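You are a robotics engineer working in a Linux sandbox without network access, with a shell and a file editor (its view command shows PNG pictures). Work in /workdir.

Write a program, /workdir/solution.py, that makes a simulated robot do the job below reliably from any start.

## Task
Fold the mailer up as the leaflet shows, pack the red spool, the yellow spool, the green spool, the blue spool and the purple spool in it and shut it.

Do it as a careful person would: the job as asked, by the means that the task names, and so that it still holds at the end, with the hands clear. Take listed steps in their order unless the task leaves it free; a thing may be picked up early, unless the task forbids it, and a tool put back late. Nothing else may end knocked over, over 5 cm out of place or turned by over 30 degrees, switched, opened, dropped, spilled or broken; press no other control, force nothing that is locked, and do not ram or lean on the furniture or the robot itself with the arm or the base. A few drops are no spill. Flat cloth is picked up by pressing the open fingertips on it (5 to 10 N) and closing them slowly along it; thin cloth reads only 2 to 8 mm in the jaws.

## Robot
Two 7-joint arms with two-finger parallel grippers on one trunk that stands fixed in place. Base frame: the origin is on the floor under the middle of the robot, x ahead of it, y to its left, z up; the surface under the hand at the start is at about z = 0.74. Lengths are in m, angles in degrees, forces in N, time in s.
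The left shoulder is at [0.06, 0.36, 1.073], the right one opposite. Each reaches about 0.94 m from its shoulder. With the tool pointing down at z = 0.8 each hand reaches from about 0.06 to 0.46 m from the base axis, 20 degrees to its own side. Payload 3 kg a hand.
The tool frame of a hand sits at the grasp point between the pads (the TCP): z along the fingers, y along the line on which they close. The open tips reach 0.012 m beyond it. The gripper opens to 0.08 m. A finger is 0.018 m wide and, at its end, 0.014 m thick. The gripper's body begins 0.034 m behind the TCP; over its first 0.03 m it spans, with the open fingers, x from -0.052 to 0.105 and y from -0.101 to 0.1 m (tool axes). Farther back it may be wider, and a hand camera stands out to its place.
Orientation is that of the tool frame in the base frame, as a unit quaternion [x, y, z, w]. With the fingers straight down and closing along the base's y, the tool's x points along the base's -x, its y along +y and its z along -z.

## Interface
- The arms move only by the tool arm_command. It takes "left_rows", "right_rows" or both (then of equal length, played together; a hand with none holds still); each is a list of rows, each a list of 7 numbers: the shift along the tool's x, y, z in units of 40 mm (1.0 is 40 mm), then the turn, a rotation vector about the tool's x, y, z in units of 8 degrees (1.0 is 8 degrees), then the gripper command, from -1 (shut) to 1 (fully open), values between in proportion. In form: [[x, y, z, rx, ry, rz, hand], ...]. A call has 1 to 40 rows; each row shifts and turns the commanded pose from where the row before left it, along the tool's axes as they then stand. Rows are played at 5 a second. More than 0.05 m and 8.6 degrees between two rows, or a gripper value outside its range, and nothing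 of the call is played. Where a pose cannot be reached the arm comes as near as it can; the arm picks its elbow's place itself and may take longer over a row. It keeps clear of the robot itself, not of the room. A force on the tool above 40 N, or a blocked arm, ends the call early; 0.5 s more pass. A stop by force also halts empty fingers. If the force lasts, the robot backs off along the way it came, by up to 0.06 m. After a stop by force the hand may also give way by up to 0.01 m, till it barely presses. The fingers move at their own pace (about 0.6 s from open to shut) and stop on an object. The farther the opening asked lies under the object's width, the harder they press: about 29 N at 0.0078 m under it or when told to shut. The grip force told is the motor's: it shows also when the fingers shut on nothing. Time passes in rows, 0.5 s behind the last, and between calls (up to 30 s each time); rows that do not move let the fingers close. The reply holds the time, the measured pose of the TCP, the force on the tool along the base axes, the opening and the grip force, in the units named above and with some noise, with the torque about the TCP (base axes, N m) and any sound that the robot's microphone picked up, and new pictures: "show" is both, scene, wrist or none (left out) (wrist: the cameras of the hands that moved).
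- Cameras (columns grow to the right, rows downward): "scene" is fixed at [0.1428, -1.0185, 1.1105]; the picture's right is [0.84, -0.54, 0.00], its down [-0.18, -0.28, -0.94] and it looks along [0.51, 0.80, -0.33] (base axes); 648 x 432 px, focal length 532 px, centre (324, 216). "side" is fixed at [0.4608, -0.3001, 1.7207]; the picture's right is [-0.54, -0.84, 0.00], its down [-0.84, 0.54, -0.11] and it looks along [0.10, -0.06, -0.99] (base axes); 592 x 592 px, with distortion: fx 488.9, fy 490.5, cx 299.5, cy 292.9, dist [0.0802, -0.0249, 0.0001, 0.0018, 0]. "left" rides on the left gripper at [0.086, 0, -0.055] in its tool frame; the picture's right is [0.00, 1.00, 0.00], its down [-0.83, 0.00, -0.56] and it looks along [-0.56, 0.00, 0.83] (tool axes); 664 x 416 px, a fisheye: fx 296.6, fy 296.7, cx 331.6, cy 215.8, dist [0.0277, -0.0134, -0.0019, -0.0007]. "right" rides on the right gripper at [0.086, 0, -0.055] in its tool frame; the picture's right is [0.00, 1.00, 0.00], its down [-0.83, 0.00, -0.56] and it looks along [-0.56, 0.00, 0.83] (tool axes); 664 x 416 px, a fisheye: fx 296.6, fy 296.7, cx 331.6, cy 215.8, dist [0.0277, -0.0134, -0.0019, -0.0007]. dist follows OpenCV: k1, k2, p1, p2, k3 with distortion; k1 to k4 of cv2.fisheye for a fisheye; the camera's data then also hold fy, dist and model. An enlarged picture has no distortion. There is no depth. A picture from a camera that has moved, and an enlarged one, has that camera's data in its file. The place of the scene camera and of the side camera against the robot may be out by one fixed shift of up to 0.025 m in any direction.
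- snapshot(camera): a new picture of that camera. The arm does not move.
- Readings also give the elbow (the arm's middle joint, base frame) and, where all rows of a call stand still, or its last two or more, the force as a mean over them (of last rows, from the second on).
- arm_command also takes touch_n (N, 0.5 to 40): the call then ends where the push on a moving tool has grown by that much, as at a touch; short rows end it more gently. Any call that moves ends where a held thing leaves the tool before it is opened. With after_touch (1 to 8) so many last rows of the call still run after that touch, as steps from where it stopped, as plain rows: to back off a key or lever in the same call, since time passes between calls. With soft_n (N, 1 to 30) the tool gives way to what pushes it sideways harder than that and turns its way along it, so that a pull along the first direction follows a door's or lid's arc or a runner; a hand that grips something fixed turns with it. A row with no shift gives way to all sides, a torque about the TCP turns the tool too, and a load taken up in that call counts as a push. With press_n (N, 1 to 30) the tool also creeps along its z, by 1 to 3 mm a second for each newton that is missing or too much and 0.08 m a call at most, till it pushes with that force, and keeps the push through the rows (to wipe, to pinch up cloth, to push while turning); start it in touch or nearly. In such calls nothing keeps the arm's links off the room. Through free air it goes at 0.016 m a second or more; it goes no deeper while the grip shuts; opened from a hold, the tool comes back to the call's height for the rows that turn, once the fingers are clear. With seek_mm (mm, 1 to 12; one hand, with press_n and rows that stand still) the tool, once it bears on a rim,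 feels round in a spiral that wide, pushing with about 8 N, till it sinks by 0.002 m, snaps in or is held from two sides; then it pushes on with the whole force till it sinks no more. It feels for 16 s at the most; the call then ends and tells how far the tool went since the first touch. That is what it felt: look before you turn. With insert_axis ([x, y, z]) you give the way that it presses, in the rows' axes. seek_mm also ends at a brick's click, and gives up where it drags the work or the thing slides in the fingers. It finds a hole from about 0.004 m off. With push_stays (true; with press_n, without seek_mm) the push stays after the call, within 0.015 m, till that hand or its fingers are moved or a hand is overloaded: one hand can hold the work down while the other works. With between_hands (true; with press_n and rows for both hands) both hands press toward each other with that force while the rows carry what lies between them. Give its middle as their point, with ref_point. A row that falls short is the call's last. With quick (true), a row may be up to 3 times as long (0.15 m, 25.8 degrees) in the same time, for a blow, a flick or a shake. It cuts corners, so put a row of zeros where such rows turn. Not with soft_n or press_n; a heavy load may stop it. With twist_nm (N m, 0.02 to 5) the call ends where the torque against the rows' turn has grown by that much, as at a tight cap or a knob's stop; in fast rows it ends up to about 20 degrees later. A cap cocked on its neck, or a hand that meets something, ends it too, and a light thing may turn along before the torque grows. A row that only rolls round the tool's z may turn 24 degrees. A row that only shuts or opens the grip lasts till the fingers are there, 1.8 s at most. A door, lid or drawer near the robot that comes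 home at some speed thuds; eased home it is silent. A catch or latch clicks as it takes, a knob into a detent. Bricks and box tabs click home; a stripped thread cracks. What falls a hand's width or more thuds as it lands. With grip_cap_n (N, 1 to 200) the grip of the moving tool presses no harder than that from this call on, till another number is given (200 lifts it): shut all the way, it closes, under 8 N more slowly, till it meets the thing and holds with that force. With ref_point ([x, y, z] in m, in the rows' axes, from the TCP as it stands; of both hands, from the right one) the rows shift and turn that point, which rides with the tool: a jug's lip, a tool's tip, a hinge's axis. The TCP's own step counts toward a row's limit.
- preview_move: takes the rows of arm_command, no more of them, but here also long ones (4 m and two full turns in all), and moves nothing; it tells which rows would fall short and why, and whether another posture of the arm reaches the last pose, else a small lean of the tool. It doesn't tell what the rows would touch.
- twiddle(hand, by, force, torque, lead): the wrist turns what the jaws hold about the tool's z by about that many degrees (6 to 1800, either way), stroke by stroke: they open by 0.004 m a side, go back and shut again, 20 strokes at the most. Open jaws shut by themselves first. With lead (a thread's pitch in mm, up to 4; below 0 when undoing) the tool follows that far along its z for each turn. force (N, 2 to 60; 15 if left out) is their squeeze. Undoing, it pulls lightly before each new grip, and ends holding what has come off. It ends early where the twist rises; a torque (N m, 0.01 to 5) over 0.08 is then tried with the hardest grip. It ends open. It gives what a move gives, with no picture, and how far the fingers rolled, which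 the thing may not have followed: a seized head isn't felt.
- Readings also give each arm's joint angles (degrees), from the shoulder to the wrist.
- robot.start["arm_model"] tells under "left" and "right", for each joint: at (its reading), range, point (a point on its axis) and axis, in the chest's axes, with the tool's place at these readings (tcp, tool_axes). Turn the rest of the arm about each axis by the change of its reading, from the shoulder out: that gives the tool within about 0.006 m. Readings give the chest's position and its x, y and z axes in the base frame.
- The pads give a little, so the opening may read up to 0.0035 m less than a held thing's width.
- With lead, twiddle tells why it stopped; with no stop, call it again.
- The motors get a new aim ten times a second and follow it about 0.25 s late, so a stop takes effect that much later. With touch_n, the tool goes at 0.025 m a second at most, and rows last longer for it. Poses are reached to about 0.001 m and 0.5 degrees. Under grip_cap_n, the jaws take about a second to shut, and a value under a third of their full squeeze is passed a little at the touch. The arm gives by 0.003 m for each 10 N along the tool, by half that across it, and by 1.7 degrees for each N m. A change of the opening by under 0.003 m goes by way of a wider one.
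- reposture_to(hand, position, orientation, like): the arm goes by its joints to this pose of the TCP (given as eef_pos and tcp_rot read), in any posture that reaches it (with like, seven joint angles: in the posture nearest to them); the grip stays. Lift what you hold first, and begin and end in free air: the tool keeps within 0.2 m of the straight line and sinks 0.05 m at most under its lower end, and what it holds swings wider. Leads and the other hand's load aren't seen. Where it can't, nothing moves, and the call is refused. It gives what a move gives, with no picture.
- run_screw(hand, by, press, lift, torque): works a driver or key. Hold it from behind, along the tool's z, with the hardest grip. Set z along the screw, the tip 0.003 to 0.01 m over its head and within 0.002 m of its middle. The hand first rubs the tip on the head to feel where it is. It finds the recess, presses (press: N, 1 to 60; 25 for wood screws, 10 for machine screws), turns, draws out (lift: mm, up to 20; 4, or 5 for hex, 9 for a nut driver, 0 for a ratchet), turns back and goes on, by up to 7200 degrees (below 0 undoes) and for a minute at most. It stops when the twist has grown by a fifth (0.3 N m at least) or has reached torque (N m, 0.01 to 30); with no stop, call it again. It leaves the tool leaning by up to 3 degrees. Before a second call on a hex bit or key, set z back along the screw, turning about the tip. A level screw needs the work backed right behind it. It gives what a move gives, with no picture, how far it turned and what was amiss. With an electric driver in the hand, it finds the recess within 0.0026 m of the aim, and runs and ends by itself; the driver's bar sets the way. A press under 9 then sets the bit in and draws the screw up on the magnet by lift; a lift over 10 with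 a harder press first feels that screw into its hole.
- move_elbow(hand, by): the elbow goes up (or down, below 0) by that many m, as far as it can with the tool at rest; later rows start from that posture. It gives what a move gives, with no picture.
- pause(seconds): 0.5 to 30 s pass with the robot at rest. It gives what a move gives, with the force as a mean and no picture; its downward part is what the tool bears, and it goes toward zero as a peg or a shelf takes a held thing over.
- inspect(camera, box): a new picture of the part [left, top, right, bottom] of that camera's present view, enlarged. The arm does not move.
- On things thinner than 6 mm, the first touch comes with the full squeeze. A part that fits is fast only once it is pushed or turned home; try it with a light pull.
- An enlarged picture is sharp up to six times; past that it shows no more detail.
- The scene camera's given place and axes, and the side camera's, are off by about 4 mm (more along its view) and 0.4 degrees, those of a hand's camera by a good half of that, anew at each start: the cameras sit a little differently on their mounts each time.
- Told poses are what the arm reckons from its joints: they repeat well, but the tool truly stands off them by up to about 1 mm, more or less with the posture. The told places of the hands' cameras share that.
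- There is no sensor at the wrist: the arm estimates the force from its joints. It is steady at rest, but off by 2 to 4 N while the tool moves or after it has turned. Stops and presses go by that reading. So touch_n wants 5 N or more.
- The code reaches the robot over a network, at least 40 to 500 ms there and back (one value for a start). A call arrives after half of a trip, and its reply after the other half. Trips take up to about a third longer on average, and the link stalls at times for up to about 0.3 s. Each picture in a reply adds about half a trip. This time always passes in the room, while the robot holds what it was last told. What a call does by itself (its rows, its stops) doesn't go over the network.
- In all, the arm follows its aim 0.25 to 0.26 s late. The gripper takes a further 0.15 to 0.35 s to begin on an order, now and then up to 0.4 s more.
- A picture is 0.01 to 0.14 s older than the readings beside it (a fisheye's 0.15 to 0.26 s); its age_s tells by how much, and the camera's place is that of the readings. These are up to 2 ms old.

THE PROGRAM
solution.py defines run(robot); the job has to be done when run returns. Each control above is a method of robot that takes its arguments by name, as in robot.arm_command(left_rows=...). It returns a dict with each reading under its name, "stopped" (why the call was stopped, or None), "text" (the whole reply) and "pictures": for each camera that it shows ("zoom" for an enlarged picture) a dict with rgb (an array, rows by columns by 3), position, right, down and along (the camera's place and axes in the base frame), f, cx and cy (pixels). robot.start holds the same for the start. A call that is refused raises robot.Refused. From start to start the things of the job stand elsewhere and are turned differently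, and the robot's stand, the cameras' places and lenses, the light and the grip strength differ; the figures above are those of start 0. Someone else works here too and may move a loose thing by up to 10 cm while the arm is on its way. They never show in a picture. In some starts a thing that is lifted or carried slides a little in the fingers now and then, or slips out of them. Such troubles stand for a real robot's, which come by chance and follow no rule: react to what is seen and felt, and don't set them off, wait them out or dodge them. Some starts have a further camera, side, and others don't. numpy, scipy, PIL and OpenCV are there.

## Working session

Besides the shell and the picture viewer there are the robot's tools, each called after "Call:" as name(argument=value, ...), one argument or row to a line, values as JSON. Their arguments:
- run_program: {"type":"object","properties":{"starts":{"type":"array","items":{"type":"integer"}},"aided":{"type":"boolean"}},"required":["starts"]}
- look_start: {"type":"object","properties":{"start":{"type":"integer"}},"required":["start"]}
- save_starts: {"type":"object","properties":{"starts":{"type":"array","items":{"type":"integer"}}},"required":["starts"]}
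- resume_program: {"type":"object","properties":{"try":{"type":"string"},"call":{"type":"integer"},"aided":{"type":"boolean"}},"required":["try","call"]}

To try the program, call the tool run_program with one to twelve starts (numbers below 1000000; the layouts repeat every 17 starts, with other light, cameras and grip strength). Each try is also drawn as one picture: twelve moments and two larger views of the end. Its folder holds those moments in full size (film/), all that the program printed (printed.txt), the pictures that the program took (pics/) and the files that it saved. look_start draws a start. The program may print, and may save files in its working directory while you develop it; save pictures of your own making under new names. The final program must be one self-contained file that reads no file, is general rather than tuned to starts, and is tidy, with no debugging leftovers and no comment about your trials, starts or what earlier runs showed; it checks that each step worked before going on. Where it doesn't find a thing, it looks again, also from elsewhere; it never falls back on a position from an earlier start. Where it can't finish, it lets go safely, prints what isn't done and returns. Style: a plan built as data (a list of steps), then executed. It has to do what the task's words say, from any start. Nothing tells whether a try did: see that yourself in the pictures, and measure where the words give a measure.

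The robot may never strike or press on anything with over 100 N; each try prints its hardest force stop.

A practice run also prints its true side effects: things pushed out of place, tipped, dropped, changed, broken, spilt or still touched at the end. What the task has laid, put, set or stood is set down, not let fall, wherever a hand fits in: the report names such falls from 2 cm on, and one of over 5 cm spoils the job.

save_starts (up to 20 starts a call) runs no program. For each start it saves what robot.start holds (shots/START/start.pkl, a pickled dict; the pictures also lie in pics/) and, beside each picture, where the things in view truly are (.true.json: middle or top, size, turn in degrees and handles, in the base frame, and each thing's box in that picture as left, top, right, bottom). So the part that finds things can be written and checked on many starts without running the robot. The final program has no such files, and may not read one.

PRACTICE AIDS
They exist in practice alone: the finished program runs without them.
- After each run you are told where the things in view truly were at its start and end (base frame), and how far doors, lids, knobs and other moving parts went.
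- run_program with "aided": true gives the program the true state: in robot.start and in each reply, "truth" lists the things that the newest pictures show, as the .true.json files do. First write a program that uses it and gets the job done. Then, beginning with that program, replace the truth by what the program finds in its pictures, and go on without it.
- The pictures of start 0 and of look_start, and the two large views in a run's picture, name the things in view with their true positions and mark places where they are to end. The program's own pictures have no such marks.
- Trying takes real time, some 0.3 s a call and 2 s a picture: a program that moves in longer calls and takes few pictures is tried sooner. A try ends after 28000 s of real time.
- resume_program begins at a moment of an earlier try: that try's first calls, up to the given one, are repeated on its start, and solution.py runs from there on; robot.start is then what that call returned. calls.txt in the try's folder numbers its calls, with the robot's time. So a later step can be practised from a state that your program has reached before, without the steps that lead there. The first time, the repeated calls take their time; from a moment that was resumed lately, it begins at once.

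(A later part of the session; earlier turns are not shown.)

Call:
run_program(
  starts=[306,322,308,313,320,316,310,309],
  aided=true,
)

```text
start 306: the program ran to its end; ended at 513 s after 243 calls; force stops 9, the hardest at 43 N; side effects: none; picture: runs/078_start306/film.png
truly, at the start (base frame, m): mailer middle [0.587, -0.308, 0.742], turned 90.0 degrees; red spool middle [0.438, -0.545, 0.751], turned -1.0 degrees; mailer inside top [0.585, -0.308, 0.743], turned 90.0 degrees; yellow spool middle [0.402, -0.618, 0.751], turned 131.0 degrees; green spool middle [0.74, -0.508, 0.751], turned 144.0 degrees; blue spool middle [0.769, -0.17, 0.751], turned -123.0 degrees; purple spool middle [0.532, -0.1, 0.751], turned 152.0 degrees; mailer left lid wing middle [0.411, -0.413, 0.741], turned to 0.0 degrees (shut 90.0, open 0.0); mailer lid flap middle [0.334, -0.31, 0.741], turned to -0.0 degrees (shut 90.0, open 0.0); mailer lid middle [0.414, -0.309, 0.741], turned to 0.0 degrees (shut 90.0, open 0.0); mailer right side middle [0.586, -0.194, 0.742], turned to -0.0 degrees (shut 90.0, open 0.0); mailer right back ear middle [0.498, -0.195, 0.742], turned to 0.0 degrees (shut 90.0, open 0.0); mailer left back ear middle [0.499, -0.423, 0.742], turned to 0.0 degrees (shut 90.0, open 0.0); mailer back wall middle [0.498, -0.309, 0.742], turned to -0.0 degrees (shut 90.0, open 0.0); mailer right front ear middle [0.678, -0.194, 0.742], turned to -0.0 degrees (shut 90.0, open 0.0); folded blue t-shirt middle [0.786, 0.066, 0.77], turned -89.0 degrees
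truly, at the end (base frame, m): mailer middle [0.428, -0.247, 0.741], turned -90.0 degrees; red spool middle [0.438, -0.545, 0.751], turned -1.0 degrees; mailer inside top [0.43, -0.247, 0.743], turned -90.0 degrees; yellow spool middle [0.402, -0.618, 0.751], turned 131.0 degrees; green spool middle [0.74, -0.508, 0.751], turned 144.0 degrees; blue spool middle [0.668, -0.491, 0.751], turned -123.0 degrees; purple spool middle [0.627, 0.082, 0.751], turned 152.0 degrees; mailer right lid wing middle [0.604, -0.351, 0.742], turned to 0.4 degrees (shut 90.0, open 0.0); mailer right back ear middle [0.498, -0.332, 0.774], turned to 74.5 degrees (shut 90.0, open 0.0); mailer right side middle [0.428, -0.352, 0.76], turned to 53.4 degrees (shut 90.0, open 0.0); folded blue t-shirt middle [0.786, 0.066, 0.77], turned -89.0 degrees; folded yellow t-shirt middle [0.791, 0.072, 0.75], turned -91.0 degrees; mailer right front ear middle [0.336, -0.353, 0.759], turned to -1.3 degrees (shut 90.0, open 0.0); mailer lid middle [0.601, -0.247, 0.742], turned to -0.3 degrees (shut 90.0, open 0.0); mailer back wall middle [0.517, -0.247, 0.742], turned to 0.2 degrees (shut 90.0, open 0.0); mailer lid flap middle [0.681, -0.247, 0.742], turned to -0.0 degrees (shut 90.0, open 0.0)
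truly, parts that move: mailer left lid wing turns from 90 (shut) to 0 (open) degrees: 0 at the start, 0 to 0.1 on the way, 0.1 at the end; mailer lid flap turns from 90 (shut) to 0 (open) degrees: -0 at the start, -0 to -0 on the way, -0 at the end; mailer lid turns from 90 (shut) to 0 (open) degrees: 0 at the start, -0.3 to 0.3 on the way, -0.3 at the end; mailer right side turns from 90 (shut) to 0 (open) degrees: -0 at the start, -0.2 to 139.1 on the way, 53.4 at the end; mailer right back ear turns from 90 (shut) to 0 (open) degrees: 0 at the start, -9.8 to 167.5 on the way, 74.5 at the end; mailer left back ear turns from 90 (shut) to 0 (open) degrees: 0 at the start, -10.6 to 161.3 on the way, 82 at the end; mailer back wall turns from 90 (shut) to 0 (open) degrees: -0 at the start, -0.2 to 0.6 on the way, 0.2 at the end; mailer right front ear turns from 90 (shut) to 0 (open) degrees: -0 at the start, -9.8 to 0.1 on the way, -1.3 at the end

start 322: the program ran to its end; ended at 673 s after 307 calls; force stops 1, the hardest at 40 N; side effects: none; picture: runs/078_start322/film.png
truly, at the start (base frame, m): mailer middle [0.546, -0.307, 0.742], turned 69.0 degrees; red spool middle [0.652, -0.541, 0.751], turned 47.0 degrees; mailer inside top [0.545, -0.306, 0.743], turned 69.0 degrees; yellow spool middle [0.749, -0.528, 0.751], turned 97.0 degrees; green spool middle [0.534, -0.51, 0.751], turned 39.0 degrees; blue spool middle [0.59, -0.087, 0.751], turned -104.0 degrees; purple spool middle [0.785, -0.151, 0.751], turned -111.0 degrees; mailer right lid wing middle [0.419, -0.147, 0.741], turned to 0.0 degrees (shut 90.0, open 0.0); mailer right back ear middle [0.504, -0.169, 0.742], turned to 0.0 degrees (shut 90.0, open 0.0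); dobby lag middle [0.285, -0.82, 0.747], turned -180.0 degrees; dobby lag middle [0.285, -0.88, 0.747], turned -180.0 degrees; mailer right side middle [0.587, -0.2, 0.742], turned to -0.0 degrees (shut 90.0, open 0.0); mailer lid middle [0.384, -0.245, 0.741], turned to 0.0 degrees (shut 90.0, open 0.0); mailer back wall middle [0.463, -0.275, 0.742], turned to -0.0 degrees (shut 90.0, open 0.0); dobby lag middle [0.285, -0.94, 0.747], turned -180.0 degrees; mailer lid flap middle [0.31, -0.217, 0.741], turned to -0.0 degrees (shut 90.0, open 0.0)
truly, at the end (base frame, m): mailer middle [0.474, -0.179, 0.741], turned -90.0 degrees; red spool middle [0.468, -0.127, 0.754], turned 47.0 degrees; mailer inside top [0.476, -0.179, 0.743], turned -90.0 degrees; yellow spool middle [0.465, -0.179, 0.754], turned 97.0 degrees; green spool middle [0.465, -0.229, 0.754], turned 38.0 degrees; blue spool middle [0.51, -0.209, 0.754], turned -26.0 degrees; purple spool middle [0.509, -0.149, 0.754], turned -21.0 degrees; folded blue t-shirt middle [0.786, 0.066, 0.77], turned -89.0 degrees; folded yellow t-shirt middle [0.791, 0.072, 0.75], turned -91.0 degrees; mailer right side middle [0.474, -0.271, 0.764], turned to 89.2 degrees (shut 90.0, open 0.0); mailer left side middle [0.475, -0.088, 0.764], turned to 89.2 degrees (shut 90.0, open 0.0); mailer right lid wing middle [0.478, -0.263, 0.769], turned to 102.6 degrees (shut 90.0, open 0.0); mailer left lid wing middle [0.479, -0.096, 0.769], turned to 102.6 degrees (shut 90.0, open 0.0); dobby lag middle [0.285, -0.82, 0.747], turned -180.0 degrees; mailer right back ear middle [0.537, -0.246, 0.764], turned to 89.4 degrees (shut 90.0, open 0.0); mailer left back ear middle [0.538, -0.113, 0.764], turned to 89.4 degrees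 (shut 90.0, open 0.0)
truly, parts that move: mailer right lid wing turns from 90 (shut) to 0 (open) degrees: 0 at the start, -2 to 172 on the way, 102.6 at the end; mailer right back ear turns from 90 (shut) to 0 (open) degrees: 0 at the start, -7.8 to 159.8 on the way, 89.4 at the end; mailer right side turns from 90 (shut) to 0 (open) degrees: -0 at the start, -0.1 to 138.2 on the way, 89.2 at the end; mailer lid turns from 90 (shut) to 0 (open) degrees: 0 at the start, -1.1 to 93.3 on the way, 93.3 at the end; mailer back wall turns from 90 (shut) to 0 (open) degrees: -0 at the start, -0.2 to 90.6 on the way, 87.3 at the end; mailer lid flap turns from 90 (shut) to 0 (open) degrees: -0 at the start, -0.1 to 111.2 on the way, 86.2 at the end; mailer left back ear turns from 90 (shut) to 0 (open) degrees: 0 at the start, -8.3 to 159.7 on the way, 89.4 at the end; mailer left side turns from 90 (shut) to 0 (open) degrees: -0 at the start, -0.1 to 138.4 on the way, 89.2 at the end

start 308: the program ran to its end; ended at 602 s after 272 calls; force stops 0; side effects: none; picture: runs/078_start308/film.png
truly, at the start (base frame, m): mailer middle [0.544, -0.447, 0.741], turned -123.0 degrees; red spool middle [0.377, -0.587, 0.751], turned -136.0 degrees; mailer inside top [0.546, -0.448, 0.743], turned -123.0 degrees; yellow spool middle [0.449, -0.624, 0.751], turned 61.0 degrees; green spool middle [0.522, -0.638, 0.751], turned -19.0 degrees; blue spool middle [0.675, -0.292, 0.751], turned 77.0 degrees; purple spool middle [0.587, -0.195, 0.751], turned 102.0 degrees; folded blue t-shirt middle [0.736, 0.016, 0.77], turned -89.0 degrees; folded yellow t-shirt middle [0.741, 0.022, 0.75], turned -91.0 degrees; mailer right front ear middle [0.405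, -0.492, 0.741], turned to -0.0 degrees (shut 90.0, open 0.0); mailer right side middle [0.482, -0.543, 0.741], turned to 0.0 degrees (shut 90.0, open 0.0); mailer right back ear middle [0.556, -0.591, 0.741], turned to 0.0 degrees (shut 90.0, open 0.0); mailer front wall middle [0.47, -0.398, 0.741], turned to -0.0 degrees (shut 90.0, open 0.0); mailer wall top middle [0.448, -0.384, 0.741], turned to -0.0 degrees (shut 90.0, open 0.0); mailer inner wall middle [0.427, -0.37, 0.741], turned to 0.0 degrees (shut 90.0, open 0.0); mailer back wall middle [0.619, -0.496, 0.741], turned to -0.0 degrees (shut 90.0, open 0.0)
truly, at the end (base frame, m): mailer middle [0.489, -0.207, 0.741], turned -95.0 degrees; red spool middle [0.485, -0.154, 0.754], turned -140.0 degrees; mailer inside top [0.491, -0.207, 0.743], turned -95.0 degrees; yellow spool middle [0.481, -0.206, 0.754], turned 27.0 degrees; green spool middle [0.476, -0.255, 0.754], turned -23.0 degrees; blue spool middle [0.522, -0.241, 0.754], turned 147.0 degrees; purple spool middle [0.527, -0.178, 0.754], turned 143.0 degrees; mailer right side middle [0.481, -0.299, 0.764], turned to 89.3 degrees (shut 90.0, open 0.0); mailer right lid wing middle [0.486, -0.291, 0.769], turned to 102.6 degrees (shut 90.0, open 0.0); mailer right back ear middle [0.546, -0.279, 0.764], turned to 89.5 degrees (shut 90.0, open 0.0); folded blue t-shirt middle [0.736, 0.016, 0.77], turned -89.0 degrees; folded yellow t-shirt middle [0.741, 0.022, 0.75], turned -91.0 degrees; leaflet middle [0.966, -0.454, 0.873], turned -91.0 degrees; mailer right front ear middle [0.42, -0.265, 0.764], turned to 89.6 degrees (shut 90.0, open 0.0); mailer left side middle [0.496, -0.116, 0.764], turned to 89.3 degrees (shut 90.0, open 0.0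); mailer left lid wing middle [0.5, -0.125, 0.769], turned to 102.6 degrees (shut 90.0, open 0.0)
truly, parts that move: mailer right front ear turns from 90 (shut) to 0 (open) degrees: -0 at the start, -8.5 to 132.2 on the way, 89.6 at the end; mailer right side turns from 90 (shut) to 0 (open) degrees: 0 at the start, -0.2 to 138.5 on the way, 89.3 at the end; mailer right back ear turns from 90 (shut) to 0 (open) degrees: 0 at the start, -8.4 to 161.7 on the way, 89.5 at the end; mailer front wall turns from 90 (shut) to 0 (open) degrees: -0 at the start, -0 to 90.7 on the way, 89.4 at the end; mailer wall top turns from 90 (shut) to 0 (open) degrees: -0 at the start, -0 to 85.7 on the way, 84.6 at the end; mailer inner wall turns from 90 (shut) to 0 (open) degrees: 0 at the start, -0.4 to 108.5 on the way, 94.4 at the end; mailer back wall turns from 90 (shut) to 0 (open) degrees: -0 at the start, -0.4 to 90.6 on the way, 87.3 at the end; mailer left front ear turns from 90 (shut) to 0 (open) degrees: -0 at the start, -9.8 to 118.8 on the way, 89.6 at the end

start 313: the program ran to its end; ended at 174 s after 71 calls; force stops 0; side effects: none; picture: runs/078_start313/film.png
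truly, at the start (base frame, m): mailer middle [0.529, -0.43, 0.741], turned -81.0 degrees; red spool middle [0.423, -0.673, 0.751], turned -166.0 degrees; mailer inside top [0.531, -0.429, 0.743], turned -81.0 degrees; yellow spool middle [0.356, -0.597, 0.751], turned 73.0 degrees; green spool middle [0.678, -0.599, 0.751], turned 137.0 degrees; blue spool middle [0.481, -0.254, 0.751], turned 103.0 degrees; purple spool middle [0.61, -0.153, 0.751], turned -26.0 degrees; mailer front wall middle [0.441, -0.444, 0.741], turned to -0.0 degrees (shut 90.0, open 0.0); mailer right front ear middle [0.456, -0.557, 0.741], turned to -0.0 degrees (shut 90.0, open 0.0); mailer wall top middle [0.415, -0.448, 0.741], turned to -0.0 degrees (shut 90.0, open 0.0); mailer right side middle [0.547, -0.543, 0.741], turned to 0.0 degrees (shut 90.0, open 0.0); mailer inner wall middle [0.39, -0.451, 0.741], turned to 0.0 degrees (shut 90.0, open 0.0); mailer right back ear middle [0.634, -0.529, 0.741], turned to 0.0 degrees (shut 90.0, open 0.0); mailer back wall middle [0.617, -0.416, 0.741], turned to -0.0 degrees (shut 90.0, open 0.0); mailer left front ear middle [0.421, -0.331, 0.741], turned to -0.0 degrees (shut 90.0, open 0.0); mailer left side middle [0.511, -0.317, 0.741], turned to 0.0 degrees (shut 90.0, open 0.0)
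truly, at the end (base frame, m): mailer middle [0.529, -0.43, 0.741], turned -81.0 degrees; red spool middle [0.423, -0.673, 0.751], turned -166.0 degrees; mailer inside top [0.531, -0.429, 0.743], turned -81.0 degrees; yellow spool middle [0.476, -0.616, 0.751], turned 77.0 degrees; green spool middle [0.678, -0.599, 0.751], turned 137.0 degrees; blue spool middle [0.434, 0.009, 0.751], turned 101.0 degrees; purple spool middle [0.58, 0.001, 0.751], turned -26.0 degrees; mailer right side middle [0.547, -0.543, 0.741], turned to 0.0 degrees (shut 90.0, open 0.0); mailer right back ear middle [0.634, -0.529, 0.741], turned to 0.0 degrees (shut 90.0, open 0.0); mailer right front ear middle [0.456, -0.557, 0.741], turned to -0.0 degrees (shut 90.0, open 0.0); mailer right lid wing middle [0.719, -0.505, 0.741], turned to 0.0 degrees (shut 90.0, open 0.0); mailer back wall middle [0.617, -0.416, 0.741], turned to -0.0 degrees (shut 90.0, open 0.0); mailer front wall middle [0.441, -0.444, 0.741], turned to -0.0 degrees (shut 90.0, open 0.0); mailer lid middle [0.7, -0.403, 0.741], turned to -0.0 degrees (shut 90.0, open 0.0); mailer wall top middle [0.415, -0.448, 0.741], turned to -0.0 degrees (shut 90.0, open 0.0); mailer inner wall middle [0.39, -0.451, 0.741], turned to 0.0 degrees (shut 90.0, open 0.0)
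truly, parts that move: mailer front wall turns from 90 (shut) to 0 (open) degrees: -0 at the start, -0 to -0 on the way, -0 at the end; mailer right front ear turns from 90 (shut) to 0 (open) degrees: -0 at the start, -0 to -0 on the way, -0 at the end; mailer wall top turns from 90 (shut) to 0 (open) degrees: -0 at the start, -0 to -0 on the way, -0 at the end; mailer right side turns from 90 (shut) to 0 (open) degrees: 0 at the start, 0 to 0 on the way, 0 at the end; mailer inner wall turns from 90 (shut) to 0 (open) degrees: 0 at the start, 0 to 0 on the way, 0 at the end; mailer right back ear turns from 90 (shut) to 0 (open) degrees: 0 at the start, 0 to 0 on the way, 0 at the end; mailer back wall turns from 90 (shut) to 0 (open) degrees: -0 at the start, -0 to -0 on the way, -0 at the end; mailer left front ear turns from 90 (shut) to 0 (open) degrees: -0 at the start, -0 to -0 on the way, -0 at the end

start 320: the program ran to its end; ended at 534 s after 272 calls; force stops 1, the hardest at 40 N; side effects: none; picture: runs/078_start320/film.png
truly, at the start (base frame, m): mailer middle [0.518, -0.468, 0.741], turned -58.0 degrees; red spool middle [0.35, -0.667, 0.751], turned 98.0 degrees; mailer inside top [0.519, -0.467, 0.743], turned -58.0 degrees; yellow spool middle [0.599, -0.631, 0.751], turned -66.0 degrees; green spool middle [0.665, -0.657, 0.751], turned -23.0 degrees; blue spool middle [0.525, -0.258, 0.751], turned 160.0 degrees; purple spool middle [0.599, -0.19, 0.751], turned 155.0 degrees; mailer front wall middle [0.442, -0.515, 0.741], turned to -0.0 degrees (shut 90.0, open 0.0); mailer wall top middle [0.42, -0.529, 0.741], turned to -0.0 degrees (shut 90.0, open 0.0); mailer inner wall middle [0.399, -0.543, 0.741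], turned to 0.0 degrees (shut 90.0, open 0.0); mailer left front ear middle [0.379, -0.42, 0.741], turned to -0.0 degrees (shut 90.0, open 0.0); folded blue t-shirt middle [0.736, -0.034, 0.77], turned -89.0 degrees; mailer left side middle [0.457, -0.371, 0.741], turned to 0.0 degrees (shut 90.0, open 0.0); mailer right front ear middle [0.501, -0.613, 0.741], turned to -0.0 degrees (shut 90.0, open 0.0); folded yellow t-shirt middle [0.741, -0.028, 0.75], turned -91.0 degrees; mailer right side middle [0.578, -0.564, 0.741], turned to 0.0 degrees (shut 90.0, open 0.0)
truly, at the end (base frame, m): mailer middle [0.483, -0.23, 0.741], turned -100.0 degrees; mailer inside top [0.485, -0.231, 0.743], turned -100.0 degrees; yellow spool middle [0.474, -0.227, 0.754], turned -91.0 degrees; green spool middle [0.468, -0.276, 0.754], turned -33.0 degrees; blue spool middle [0.516, -0.267, 0.754], turned -107.0 degrees; purple spool middle [0.527, -0.205, 0.754], turned 178.0 degrees; mailer right back ear middle [0.534, -0.307, 0.764], turned to 89.5 degrees (shut 90.0, open 0.0); mailer right side middle [0.467, -0.321, 0.764], turned to 89.3 degrees (shut 90.0, open 0.0); mailer right lid wing middle [0.473, -0.313, 0.769], turned to 102.6 degrees (shut 90.0, open 0.0); leaflet middle [0.909, -0.411, 0.873], turned -95.0 degrees; mailer back wall middle [0.55, -0.243, 0.764], turned to 87.3 degrees (shut 90.0, open 0.0); mailer right front ear middle [0.409, -0.281, 0.764], turned to 89.6 degrees (shut 90.0, open 0.0); folded blue t-shirt middle [0.736, -0.034, 0.77], turned -89.0 degrees; mailer lid middle [0.49, -0.232, 0.785], turned to 93.7 degrees (shut 90.0, open 0.0); folded yellow t-shirt middle [0.741, -0.028, 0.75], turned -91.0 degrees
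truly, parts that move: mailer front wall turns from 90 (shut) to 0 (open) degrees: -0 at the start, -0 to 91.3 on the way, 89.4 at the end; mailer wall top turns from 90 (shut) to 0 (open) degrees: -0 at the start, -0 to 83.4 on the way, 82.3 at the end; mailer inner wall turns from 90 (shut) to 0 (open) degrees: 0 at the start, -1.4 to 108.7 on the way, 96.7 at the end; mailer left front ear turns from 90 (shut) to 0 (open) degrees: -0 at the start, -7.2 to 137.2 on the way, 89.6 at the end; mailer left side turns from 90 (shut) to 0 (open) degrees: 0 at the start, -0.2 to 137.9 on the way, 89.3 at the end; mailer right front ear turns from 90 (shut) to 0 (open) degrees: -0 at the start, -5.7 to 118.7 on the way, 89.6 at the end; mailer right side turns from 90 (shut) to 0 (open) degrees: 0 at the start, -0.2 to 137.2 on the way, 89.3 at the end; mailer back wall turns from 90 (shut) to 0 (open) degrees: -0 at the start, -0.2 to 90.6 on the way, 87.3 at the end

start 316: the program ran to its end; ended at 564 s after 292 calls; force stops 0; side effects: none; picture: runs/078_start316/film.png
truly, at the start (base frame, m): mailer middle [0.647, -0.359, 0.741], turned -117.0 degrees; red spool middle [0.789, -0.521, 0.754], turned -167.0 degrees; mailer inside top [0.648, -0.36, 0.743], turned -117.0 degrees; yellow spool middle [0.515, -0.538, 0.751], turned 1.0 degrees; green spool middle [0.712, -0.536, 0.753], turned -20.0 degrees; blue spool middle [0.776, -0.133, 0.751], turned -125.0 degrees; purple spool middle [0.632, -0.046, 0.751], turned 144.0 degrees; mailer right front ear middle [0.513, -0.419, 0.741], turned to -0.0 degrees (shut 90.0, open 0.0); mailer right side middle [0.595, -0.461, 0.741], turned to 0.0 degrees (shut 90.0, open 0.0);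 mailer inner wall middle [0.522, -0.295, 0.741], turned to -0.0 degrees (shut 90.0, open 0.0); mailer wall top middle [0.544, -0.307, 0.741], turned to -0.0 degrees (shut 90.0, open 0.0); dobby lag middle [0.335, -0.77, 0.747], turned -180.0 degrees; mailer front wall middle [0.567, -0.318, 0.741], turned to -0.0 degrees (shut 90.0, open 0.0); mailer left front ear middle [0.617, -0.216, 0.741], turned to -0.0 degrees (shut 90.0, open 0.0); mailer right back ear middle [0.674, -0.501, 0.741], turned to 0.0 degrees (shut 90.0, open 0.0); dobby lag middle [0.335, -0.83, 0.747], turned -180.0 degrees
truly, at the end (base frame, m): mailer middle [0.486, -0.179, 0.741], turned -89.0 degrees; red spool middle [0.478, -0.127, 0.754], turned -136.0 degrees; mailer inside top [0.488, -0.179, 0.743], turned -89.0 degrees; yellow spool middle [0.481, -0.178, 0.754], turned 2.0 degrees; green spool middle [0.481, -0.229, 0.754], turned -18.0 degrees; blue spool middle [0.526, -0.209, 0.754], turned -78.0 degrees; purple spool middle [0.522, -0.145, 0.754], turned -123.0 degrees; dobby lag middle [0.335, -0.77, 0.747], turned -180.0 degrees; dobby lag middle [0.335, -0.83, 0.747], turned -180.0 degrees; mailer right side middle [0.488, -0.271, 0.764], turned to 89.4 degrees (shut 90.0, open 0.0); mailer left side middle [0.484, -0.087, 0.764], turned to 89.4 degrees (shut 90.0, open 0.0); mailer right lid wing middle [0.493, -0.262, 0.769], turned to 102.6 degrees (shut 90.0, open 0.0); folded blue t-shirt middle [0.836, 0.116, 0.77], turned -89.0 degrees; mailer left lid wing middle [0.489, -0.095, 0.769], turned to 102.6 degrees (shut 90.0, open 0.0); mailer right back ear middle [0.551, -0.244, 0.764], turned to 89.5 degrees (shut 90.0, open 0.0); dobby lag middle [0.335, -0.89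, 0.747], turned -180.0 degrees
truly, parts that move: mailer right front ear turns from 90 (shut) to 0 (open) degrees: -0 at the start, -9.5 to 133.7 on the way, 89.6 at the end; mailer right side turns from 90 (shut) to 0 (open) degrees: 0 at the start, -0.1 to 139 on the way, 89.4 at the end; mailer inner wall turns from 90 (shut) to 0 (open) degrees: -0 at the start, -1.4 to 108.7 on the way, 95 at the end; mailer wall top turns from 90 (shut) to 0 (open) degrees: -0 at the start, -0 to 84.9 on the way, 84 at the end; mailer front wall turns from 90 (shut) to 0 (open) degrees: -0 at the start, -0 to 90.8 on the way, 89.4 at the end; mailer left front ear turns from 90 (shut) to 0 (open) degrees: -0 at the start, -10.2 to 132.9 on the way, 89.6 at the end; mailer right back ear turns from 90 (shut) to 0 (open) degrees: 0 at the start, -9.4 to 157.8 on the way, 89.5 at the end; mailer right lid wing turns from 90 (shut) to 0 (open) degrees: -0 at the start, -2.6 to 172 on the way, 102.6 at the end

start 310: the program ran to its end; ended at 554 s after 272 calls; force stops 0; side effects: none; picture: runs/078_start310/film.png
truly, at the start (base frame, m): mailer middle [0.587, -0.38, 0.741], turned -87.0 degrees; red spool middle [0.352, -0.516, 0.751], turned -60.0 degrees; mailer inside top [0.589, -0.38, 0.743], turned -87.0 degrees; yellow spool middle [0.621, -0.616, 0.751], turned -124.0 degrees; green spool middle [0.451, -0.551, 0.751], turned 124.0 degrees; blue spool middle [0.522, -0.064, 0.751], turned 173.0 degrees; purple spool middle [0.444, -0.237, 0.751], turned -148.0 degrees; mailer inner wall middle [0.447, -0.388, 0.741], turned to 0.0 degrees (shut 90.0, open 0.0); mailer wall top middle [0.472, -0.387, 0.741], turned to -0.0 degrees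 (shut 90.0, open 0.0); mailer right front ear middle [0.502, -0.499, 0.741], turned to -0.0 degrees (shut 90.0, open 0.0); mailer front wall middle [0.498, -0.385, 0.741], turned to -0.0 degrees (shut 90.0, open 0.0); mailer right side middle [0.594, -0.494, 0.741], turned to 0.0 degrees (shut 90.0, open 0.0); mailer left front ear middle [0.489, -0.271, 0.741], turned to -0.0 degrees (shut 90.0, open 0.0); mailer left side middle [0.58, -0.266, 0.741], turned to 0.0 degrees (shut 90.0, open 0.0); folded blue t-shirt middle [0.736, 0.066, 0.77], turned -89.0 degrees; mailer right back ear middle [0.682, -0.488, 0.741], turned to 0.0 degrees (shut 90.0, open 0.0)
truly, at the end (base frame, m): mailer middle [0.473, -0.181, 0.741], turned -93.0 degrees; red spool middle [0.466, -0.129, 0.754], turned -4.0 degrees; mailer inside top [0.475, -0.181, 0.743], turned -93.0 degrees; yellow spool middle [0.463, -0.182, 0.754], turned -127.0 degrees; green spool middle [0.461, -0.231, 0.754], turned 121.0 degrees; blue spool middle [0.508, -0.213, 0.754], turned -102.0 degrees; purple spool middle [0.512, -0.15, 0.754], turned -59.0 degrees; folded blue t-shirt middle [0.736, 0.066, 0.77], turned -89.0 degrees; folded yellow t-shirt middle [0.741, 0.072, 0.75], turned -91.0 degrees; mailer right side middle [0.469, -0.273, 0.764], turned to 89.3 degrees (shut 90.0, open 0.0); mailer left side middle [0.478, -0.09, 0.764], turned to 89.3 degrees (shut 90.0, open 0.0); mailer right lid wing middle [0.474, -0.265, 0.769], turned to 102.6 degrees (shut 90.0, open 0.0); mailer right back ear middle [0.534, -0.251, 0.764], turned to 89.4 degrees (shut 90.0, open 0.0); mailer left lid wing middle [0.482, -0.098, 0.769], turned to 102.6 degrees (shut 90.0, open 0.0); mailer left back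 ear middle [0.54, -0.118, 0.764], turned to 89.4 degrees (shut 90.0, open 0.0)
truly, parts that move: mailer inner wall turns from 90 (shut) to 0 (open) degrees: 0 at the start, -1.4 to 107.8 on the way, 93.3 at the end; mailer wall top turns from 90 (shut) to 0 (open) degrees: -0 at the start, -0 to 87.1 on the way, 85.7 at the end; mailer right front ear turns from 90 (shut) to 0 (open) degrees: -0 at the start, -9.6 to 128.4 on the way, 89.6 at the end; mailer front wall turns from 90 (shut) to 0 (open) degrees: -0 at the start, -0 to 91 on the way, 89.4 at the end; mailer right side turns from 90 (shut) to 0 (open) degrees: 0 at the start, -0.2 to 139.1 on the way, 89.3 at the end; mailer left front ear turns from 90 (shut) to 0 (open) degrees: -0 at the start, -10.7 to 136.1 on the way, 89.6 at the end; mailer left side turns from 90 (shut) to 0 (open) degrees: 0 at the start, -0.2 to 139.6 on the way, 89.3 at the end; mailer right back ear turns from 90 (shut) to 0 (open) degrees: 0 at the start, -9.6 to 160.4 on the way, 89.4 at the end

start 309: the program ran to its end; ended at 528 s after 269 calls; force stops 0; side effects: none; picture: runs/078_start309/film.png
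truly, at the start (base frame, m): mailer middle [0.465, -0.346, 0.741], turned -106.0 degrees; red spool middle [0.54, -0.533, 0.751], turned -97.0 degrees; mailer inside top [0.467, -0.346, 0.743], turned -106.0 degrees; yellow spool middle [0.314, -0.585, 0.751], turned -159.0 degrees; green spool middle [0.464, -0.546, 0.751], turned -172.0 degrees; blue spool middle [0.618, -0.138, 0.751], turned 69.0 degrees; purple spool middle [0.477, -0.128, 0.751], turned -146.0 degrees; folded blue t-shirt middle [0.686, 0.116, 0.77], turned -89.0 degrees; folded yellow t-shirt middle [0.691, 0.122, 0.75], turned -91.0 degrees; mailer left back ear middle [0.582, -0.261, 0.741], turned to 0.0 degrees (shut 90.0, open 0.0); mailer left side middle [0.497, -0.236, 0.741], turned to 0.0 degrees (shut 90.0, open 0.0); mailer right side middle [0.433, -0.456, 0.741], turned to 0.0 degrees (shut 90.0, open 0.0); mailer right front ear middle [0.345, -0.43, 0.741], turned to -0.0 degrees (shut 90.0, open 0.0); mailer left lid wing middle [0.663, -0.295, 0.741], turned to 0.0 degrees (shut 90.0, open 0.0); leaflet middle [0.846, -0.271, 0.873], turned -86.0 degrees; mailer right back ear middle [0.519, -0.48, 0.741], turned to 0.0 degrees (shut 90.0, open 0.0)
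truly, at the end (base frame, m): mailer middle [0.421, -0.15, 0.741], turned -88.0 degrees; red spool middle [0.411, -0.098, 0.754], turned -126.0 degrees; mailer inside top [0.423, -0.15, 0.743], turned -88.0 degrees; yellow spool middle [0.413, -0.147, 0.754], turned -158.0 degrees; green spool middle [0.415, -0.197, 0.754], turned -170.0 degrees; blue spool middle [0.458, -0.179, 0.754], turned 131.0 degrees; purple spool middle [0.455, -0.118, 0.754], turned -54.0 degrees; folded blue t-shirt middle [0.686, 0.116, 0.77], turned -89.0 degrees; folded yellow t-shirt middle [0.691, 0.122, 0.75], turned -91.0 degrees; mailer left side middle [0.418, -0.058, 0.764], turned to 89.3 degrees (shut 90.0, open 0.0); mailer left lid wing middle [0.423, -0.066, 0.769], turned to 102.6 degrees (shut 90.0, open 0.0); mailer left back ear middle [0.482, -0.081, 0.764], turned to 89.4 degrees (shut 90.0, open 0.0); mailer left front ear middle [0.356, -0.089, 0.764], turned to 89.6 degrees (shut 90.0, open 0.0)
truly, parts that move: mailer left back ear turns from 90 (shut) to 0 (open) degrees: 0 at the start, -10 to 160 on the way, 89.4 at the end; mailer left side turns from 90 (shut) to 0 (open) degrees: 0 at the start, -0.2 to 139.2 on the way, 89.3 at the end; mailer right side turns from 90 (shut) to 0 (open) degrees: 0 at the start, -0.3 to 139.9 on the way, 89.3 at the end; mailer right front ear turns from 90 (shut) to 0 (open) degrees: -0 at the start, -11.4 to 127.1 on the way, 89.6 at the end; mailer left lid wing turns from 90 (shut) to 0 (open) degrees: 0 at the start, -0.1 to 172 on the way, 102.6 at the end; mailer right back ear turns from 90 (shut) to 0 (open) degrees: 0 at the start, -11.4 to 159.4 on the way, 89.4 at the end; mailer left front ear turns from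 90 (shut) to 0 (open) degrees: -0 at the start, -10 to 115.4 on the way, 89.6 at the end; mailer front wall turns from 90 (shut) to 0 (open) degrees: -0 at the start, -0 to 90.6 on the way, 89.3 at the end
```

```bash
cd /workdir && ./tr 078 | head -80
```

```text
== 078_start306
 ear rfe 0
TROUBLE Couldn't fold the right ears in: an ear springs back [('fold_ears', 739), ('require', 1332)]
 .173 348s 440,-199,-2 lbe82 lfe71 rs39 rbe87 t0 | [-21 -194 66] F[-2 -2 1] o0.0 g32 j-43 | [59 34 10] F[-1 -0 1] o0.0 g0 j-83
TROUBLE Couldn't lift the front wall: stopped in row 5 (right hand): the force on the tool passed its limit at 40 N [('lift_front', 755), ('hold', 683), ('go', 211), ('move', 188), ('play', 1606), ('play', 200), ('move', 188), ('p
 .190 385s 437,-202,-1 lbe82 lfe71 rs45 rbe83 t0 | [-29 -191 65] F[-2 -1 -1] o0.0 g32 j35 | [60 37 14] F[-3 -1 7] o0.0 g0 j-82
TROUBLE Couldn't lift the front wall: stopped in row 5 (right hand): the force on the tool passed its limit at 42 N [('lift_front', 755), ('hold', 683), ('go', 211), ('move', 188), ('play', 1606), ('play', 200), ('move', 188), ('p
 .206 421s 432,-228,0 lbe82 lfe71 rs73 rbe78 t0 | [-51 -189 65] F[0 0 1] o0.0 g32 j35 | [39 36 3] F[-4 -0 25] o0.0 g0 j-82
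TROUBLE Couldn't lift the front wall: the mailer isn't to be seen [('lift_front', 757), ('look', 1361), ('locate', 1569), ('locate', 1381), ('require', 1332)]
 look239 l 0.56 err [0.5 0.5 -0 ] 430,-244,-0 fw2 wt4 ls79 lbe85 lfe72 rs55 rbe83 rfe120
TROUBLE Couldn't lift the front wall: the front wall lies flat [('lift_front', 761), ('require', 1332)]
TROUBLE Not done: lift the front wall; roll the inner wall over; seat the tabs; raise the back wall and the lid; fold the wings and the flap in; pack the red spool; pac 
== 078_start308
== 078_start309
== 078_start310
== 078_start313
 .34 66s 529,-430,9 t0 | [-112 -142 92] F[2 1 2] o0.0 g29 j-14 | [104 -140 90] F[-2 2 -1] o0.0 g29 j1
TROUBLE Couldn't bring the blank between the hands: a pose is out of reach [('bring_blank', 1307), ('slide', 1268), ('travel', 219), ('move', 188), ('play', 1606), ('play', 206)]
 .45 97s 529,-430,9 t0 | [-111 -134 94] F[2 2 2] o0.0 g26 j-14 | [103 -141 90] F[-3 0 -1] o0.0 g29 j2
TROUBLE Couldn't bring the blank between the hands: a pose is out of reach [('bring_blank', 1307), ('slide', 1268), ('travel', 219), ('move', 188), ('play', 1606), ('play', 206)]
 .56 128s 529,-430,9 t0 | [-109 -134 96] F[2 -1 3] o0.0 g29 j-22 | [102 -140 89] F[-3 -1 -0] o0.0 g27 j1
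TROUBLE Couldn't bring the blank between the hands: a pose is out of reach [('bring_blank', 1307), ('slide', 1268), ('travel', 219), ('move', 188), ('play', 1606), ('play', 206)]
 .67 161s 529,-430,9 t0 | [-109 -136 95] F[0 1 3] o0.0 g26 j-30 | [103 -141 91] F[-0 -1 -0] o0.0 g29 j2
TROUBLE Couldn't bring the blank between the hands: a pose is out of reach [('bring_blank', 1307), ('slide', 1268), ('travel', 219), ('move', 188), ('play', 1606), ('play', 206)]
TROUBLE Not done: bring the blank between the hands; calibrate the cameras; fold the right side up; fold the left side up; fold the left ears in; fold the right ears in 
== 078_start316
== 078_start320
== 078_start322
```

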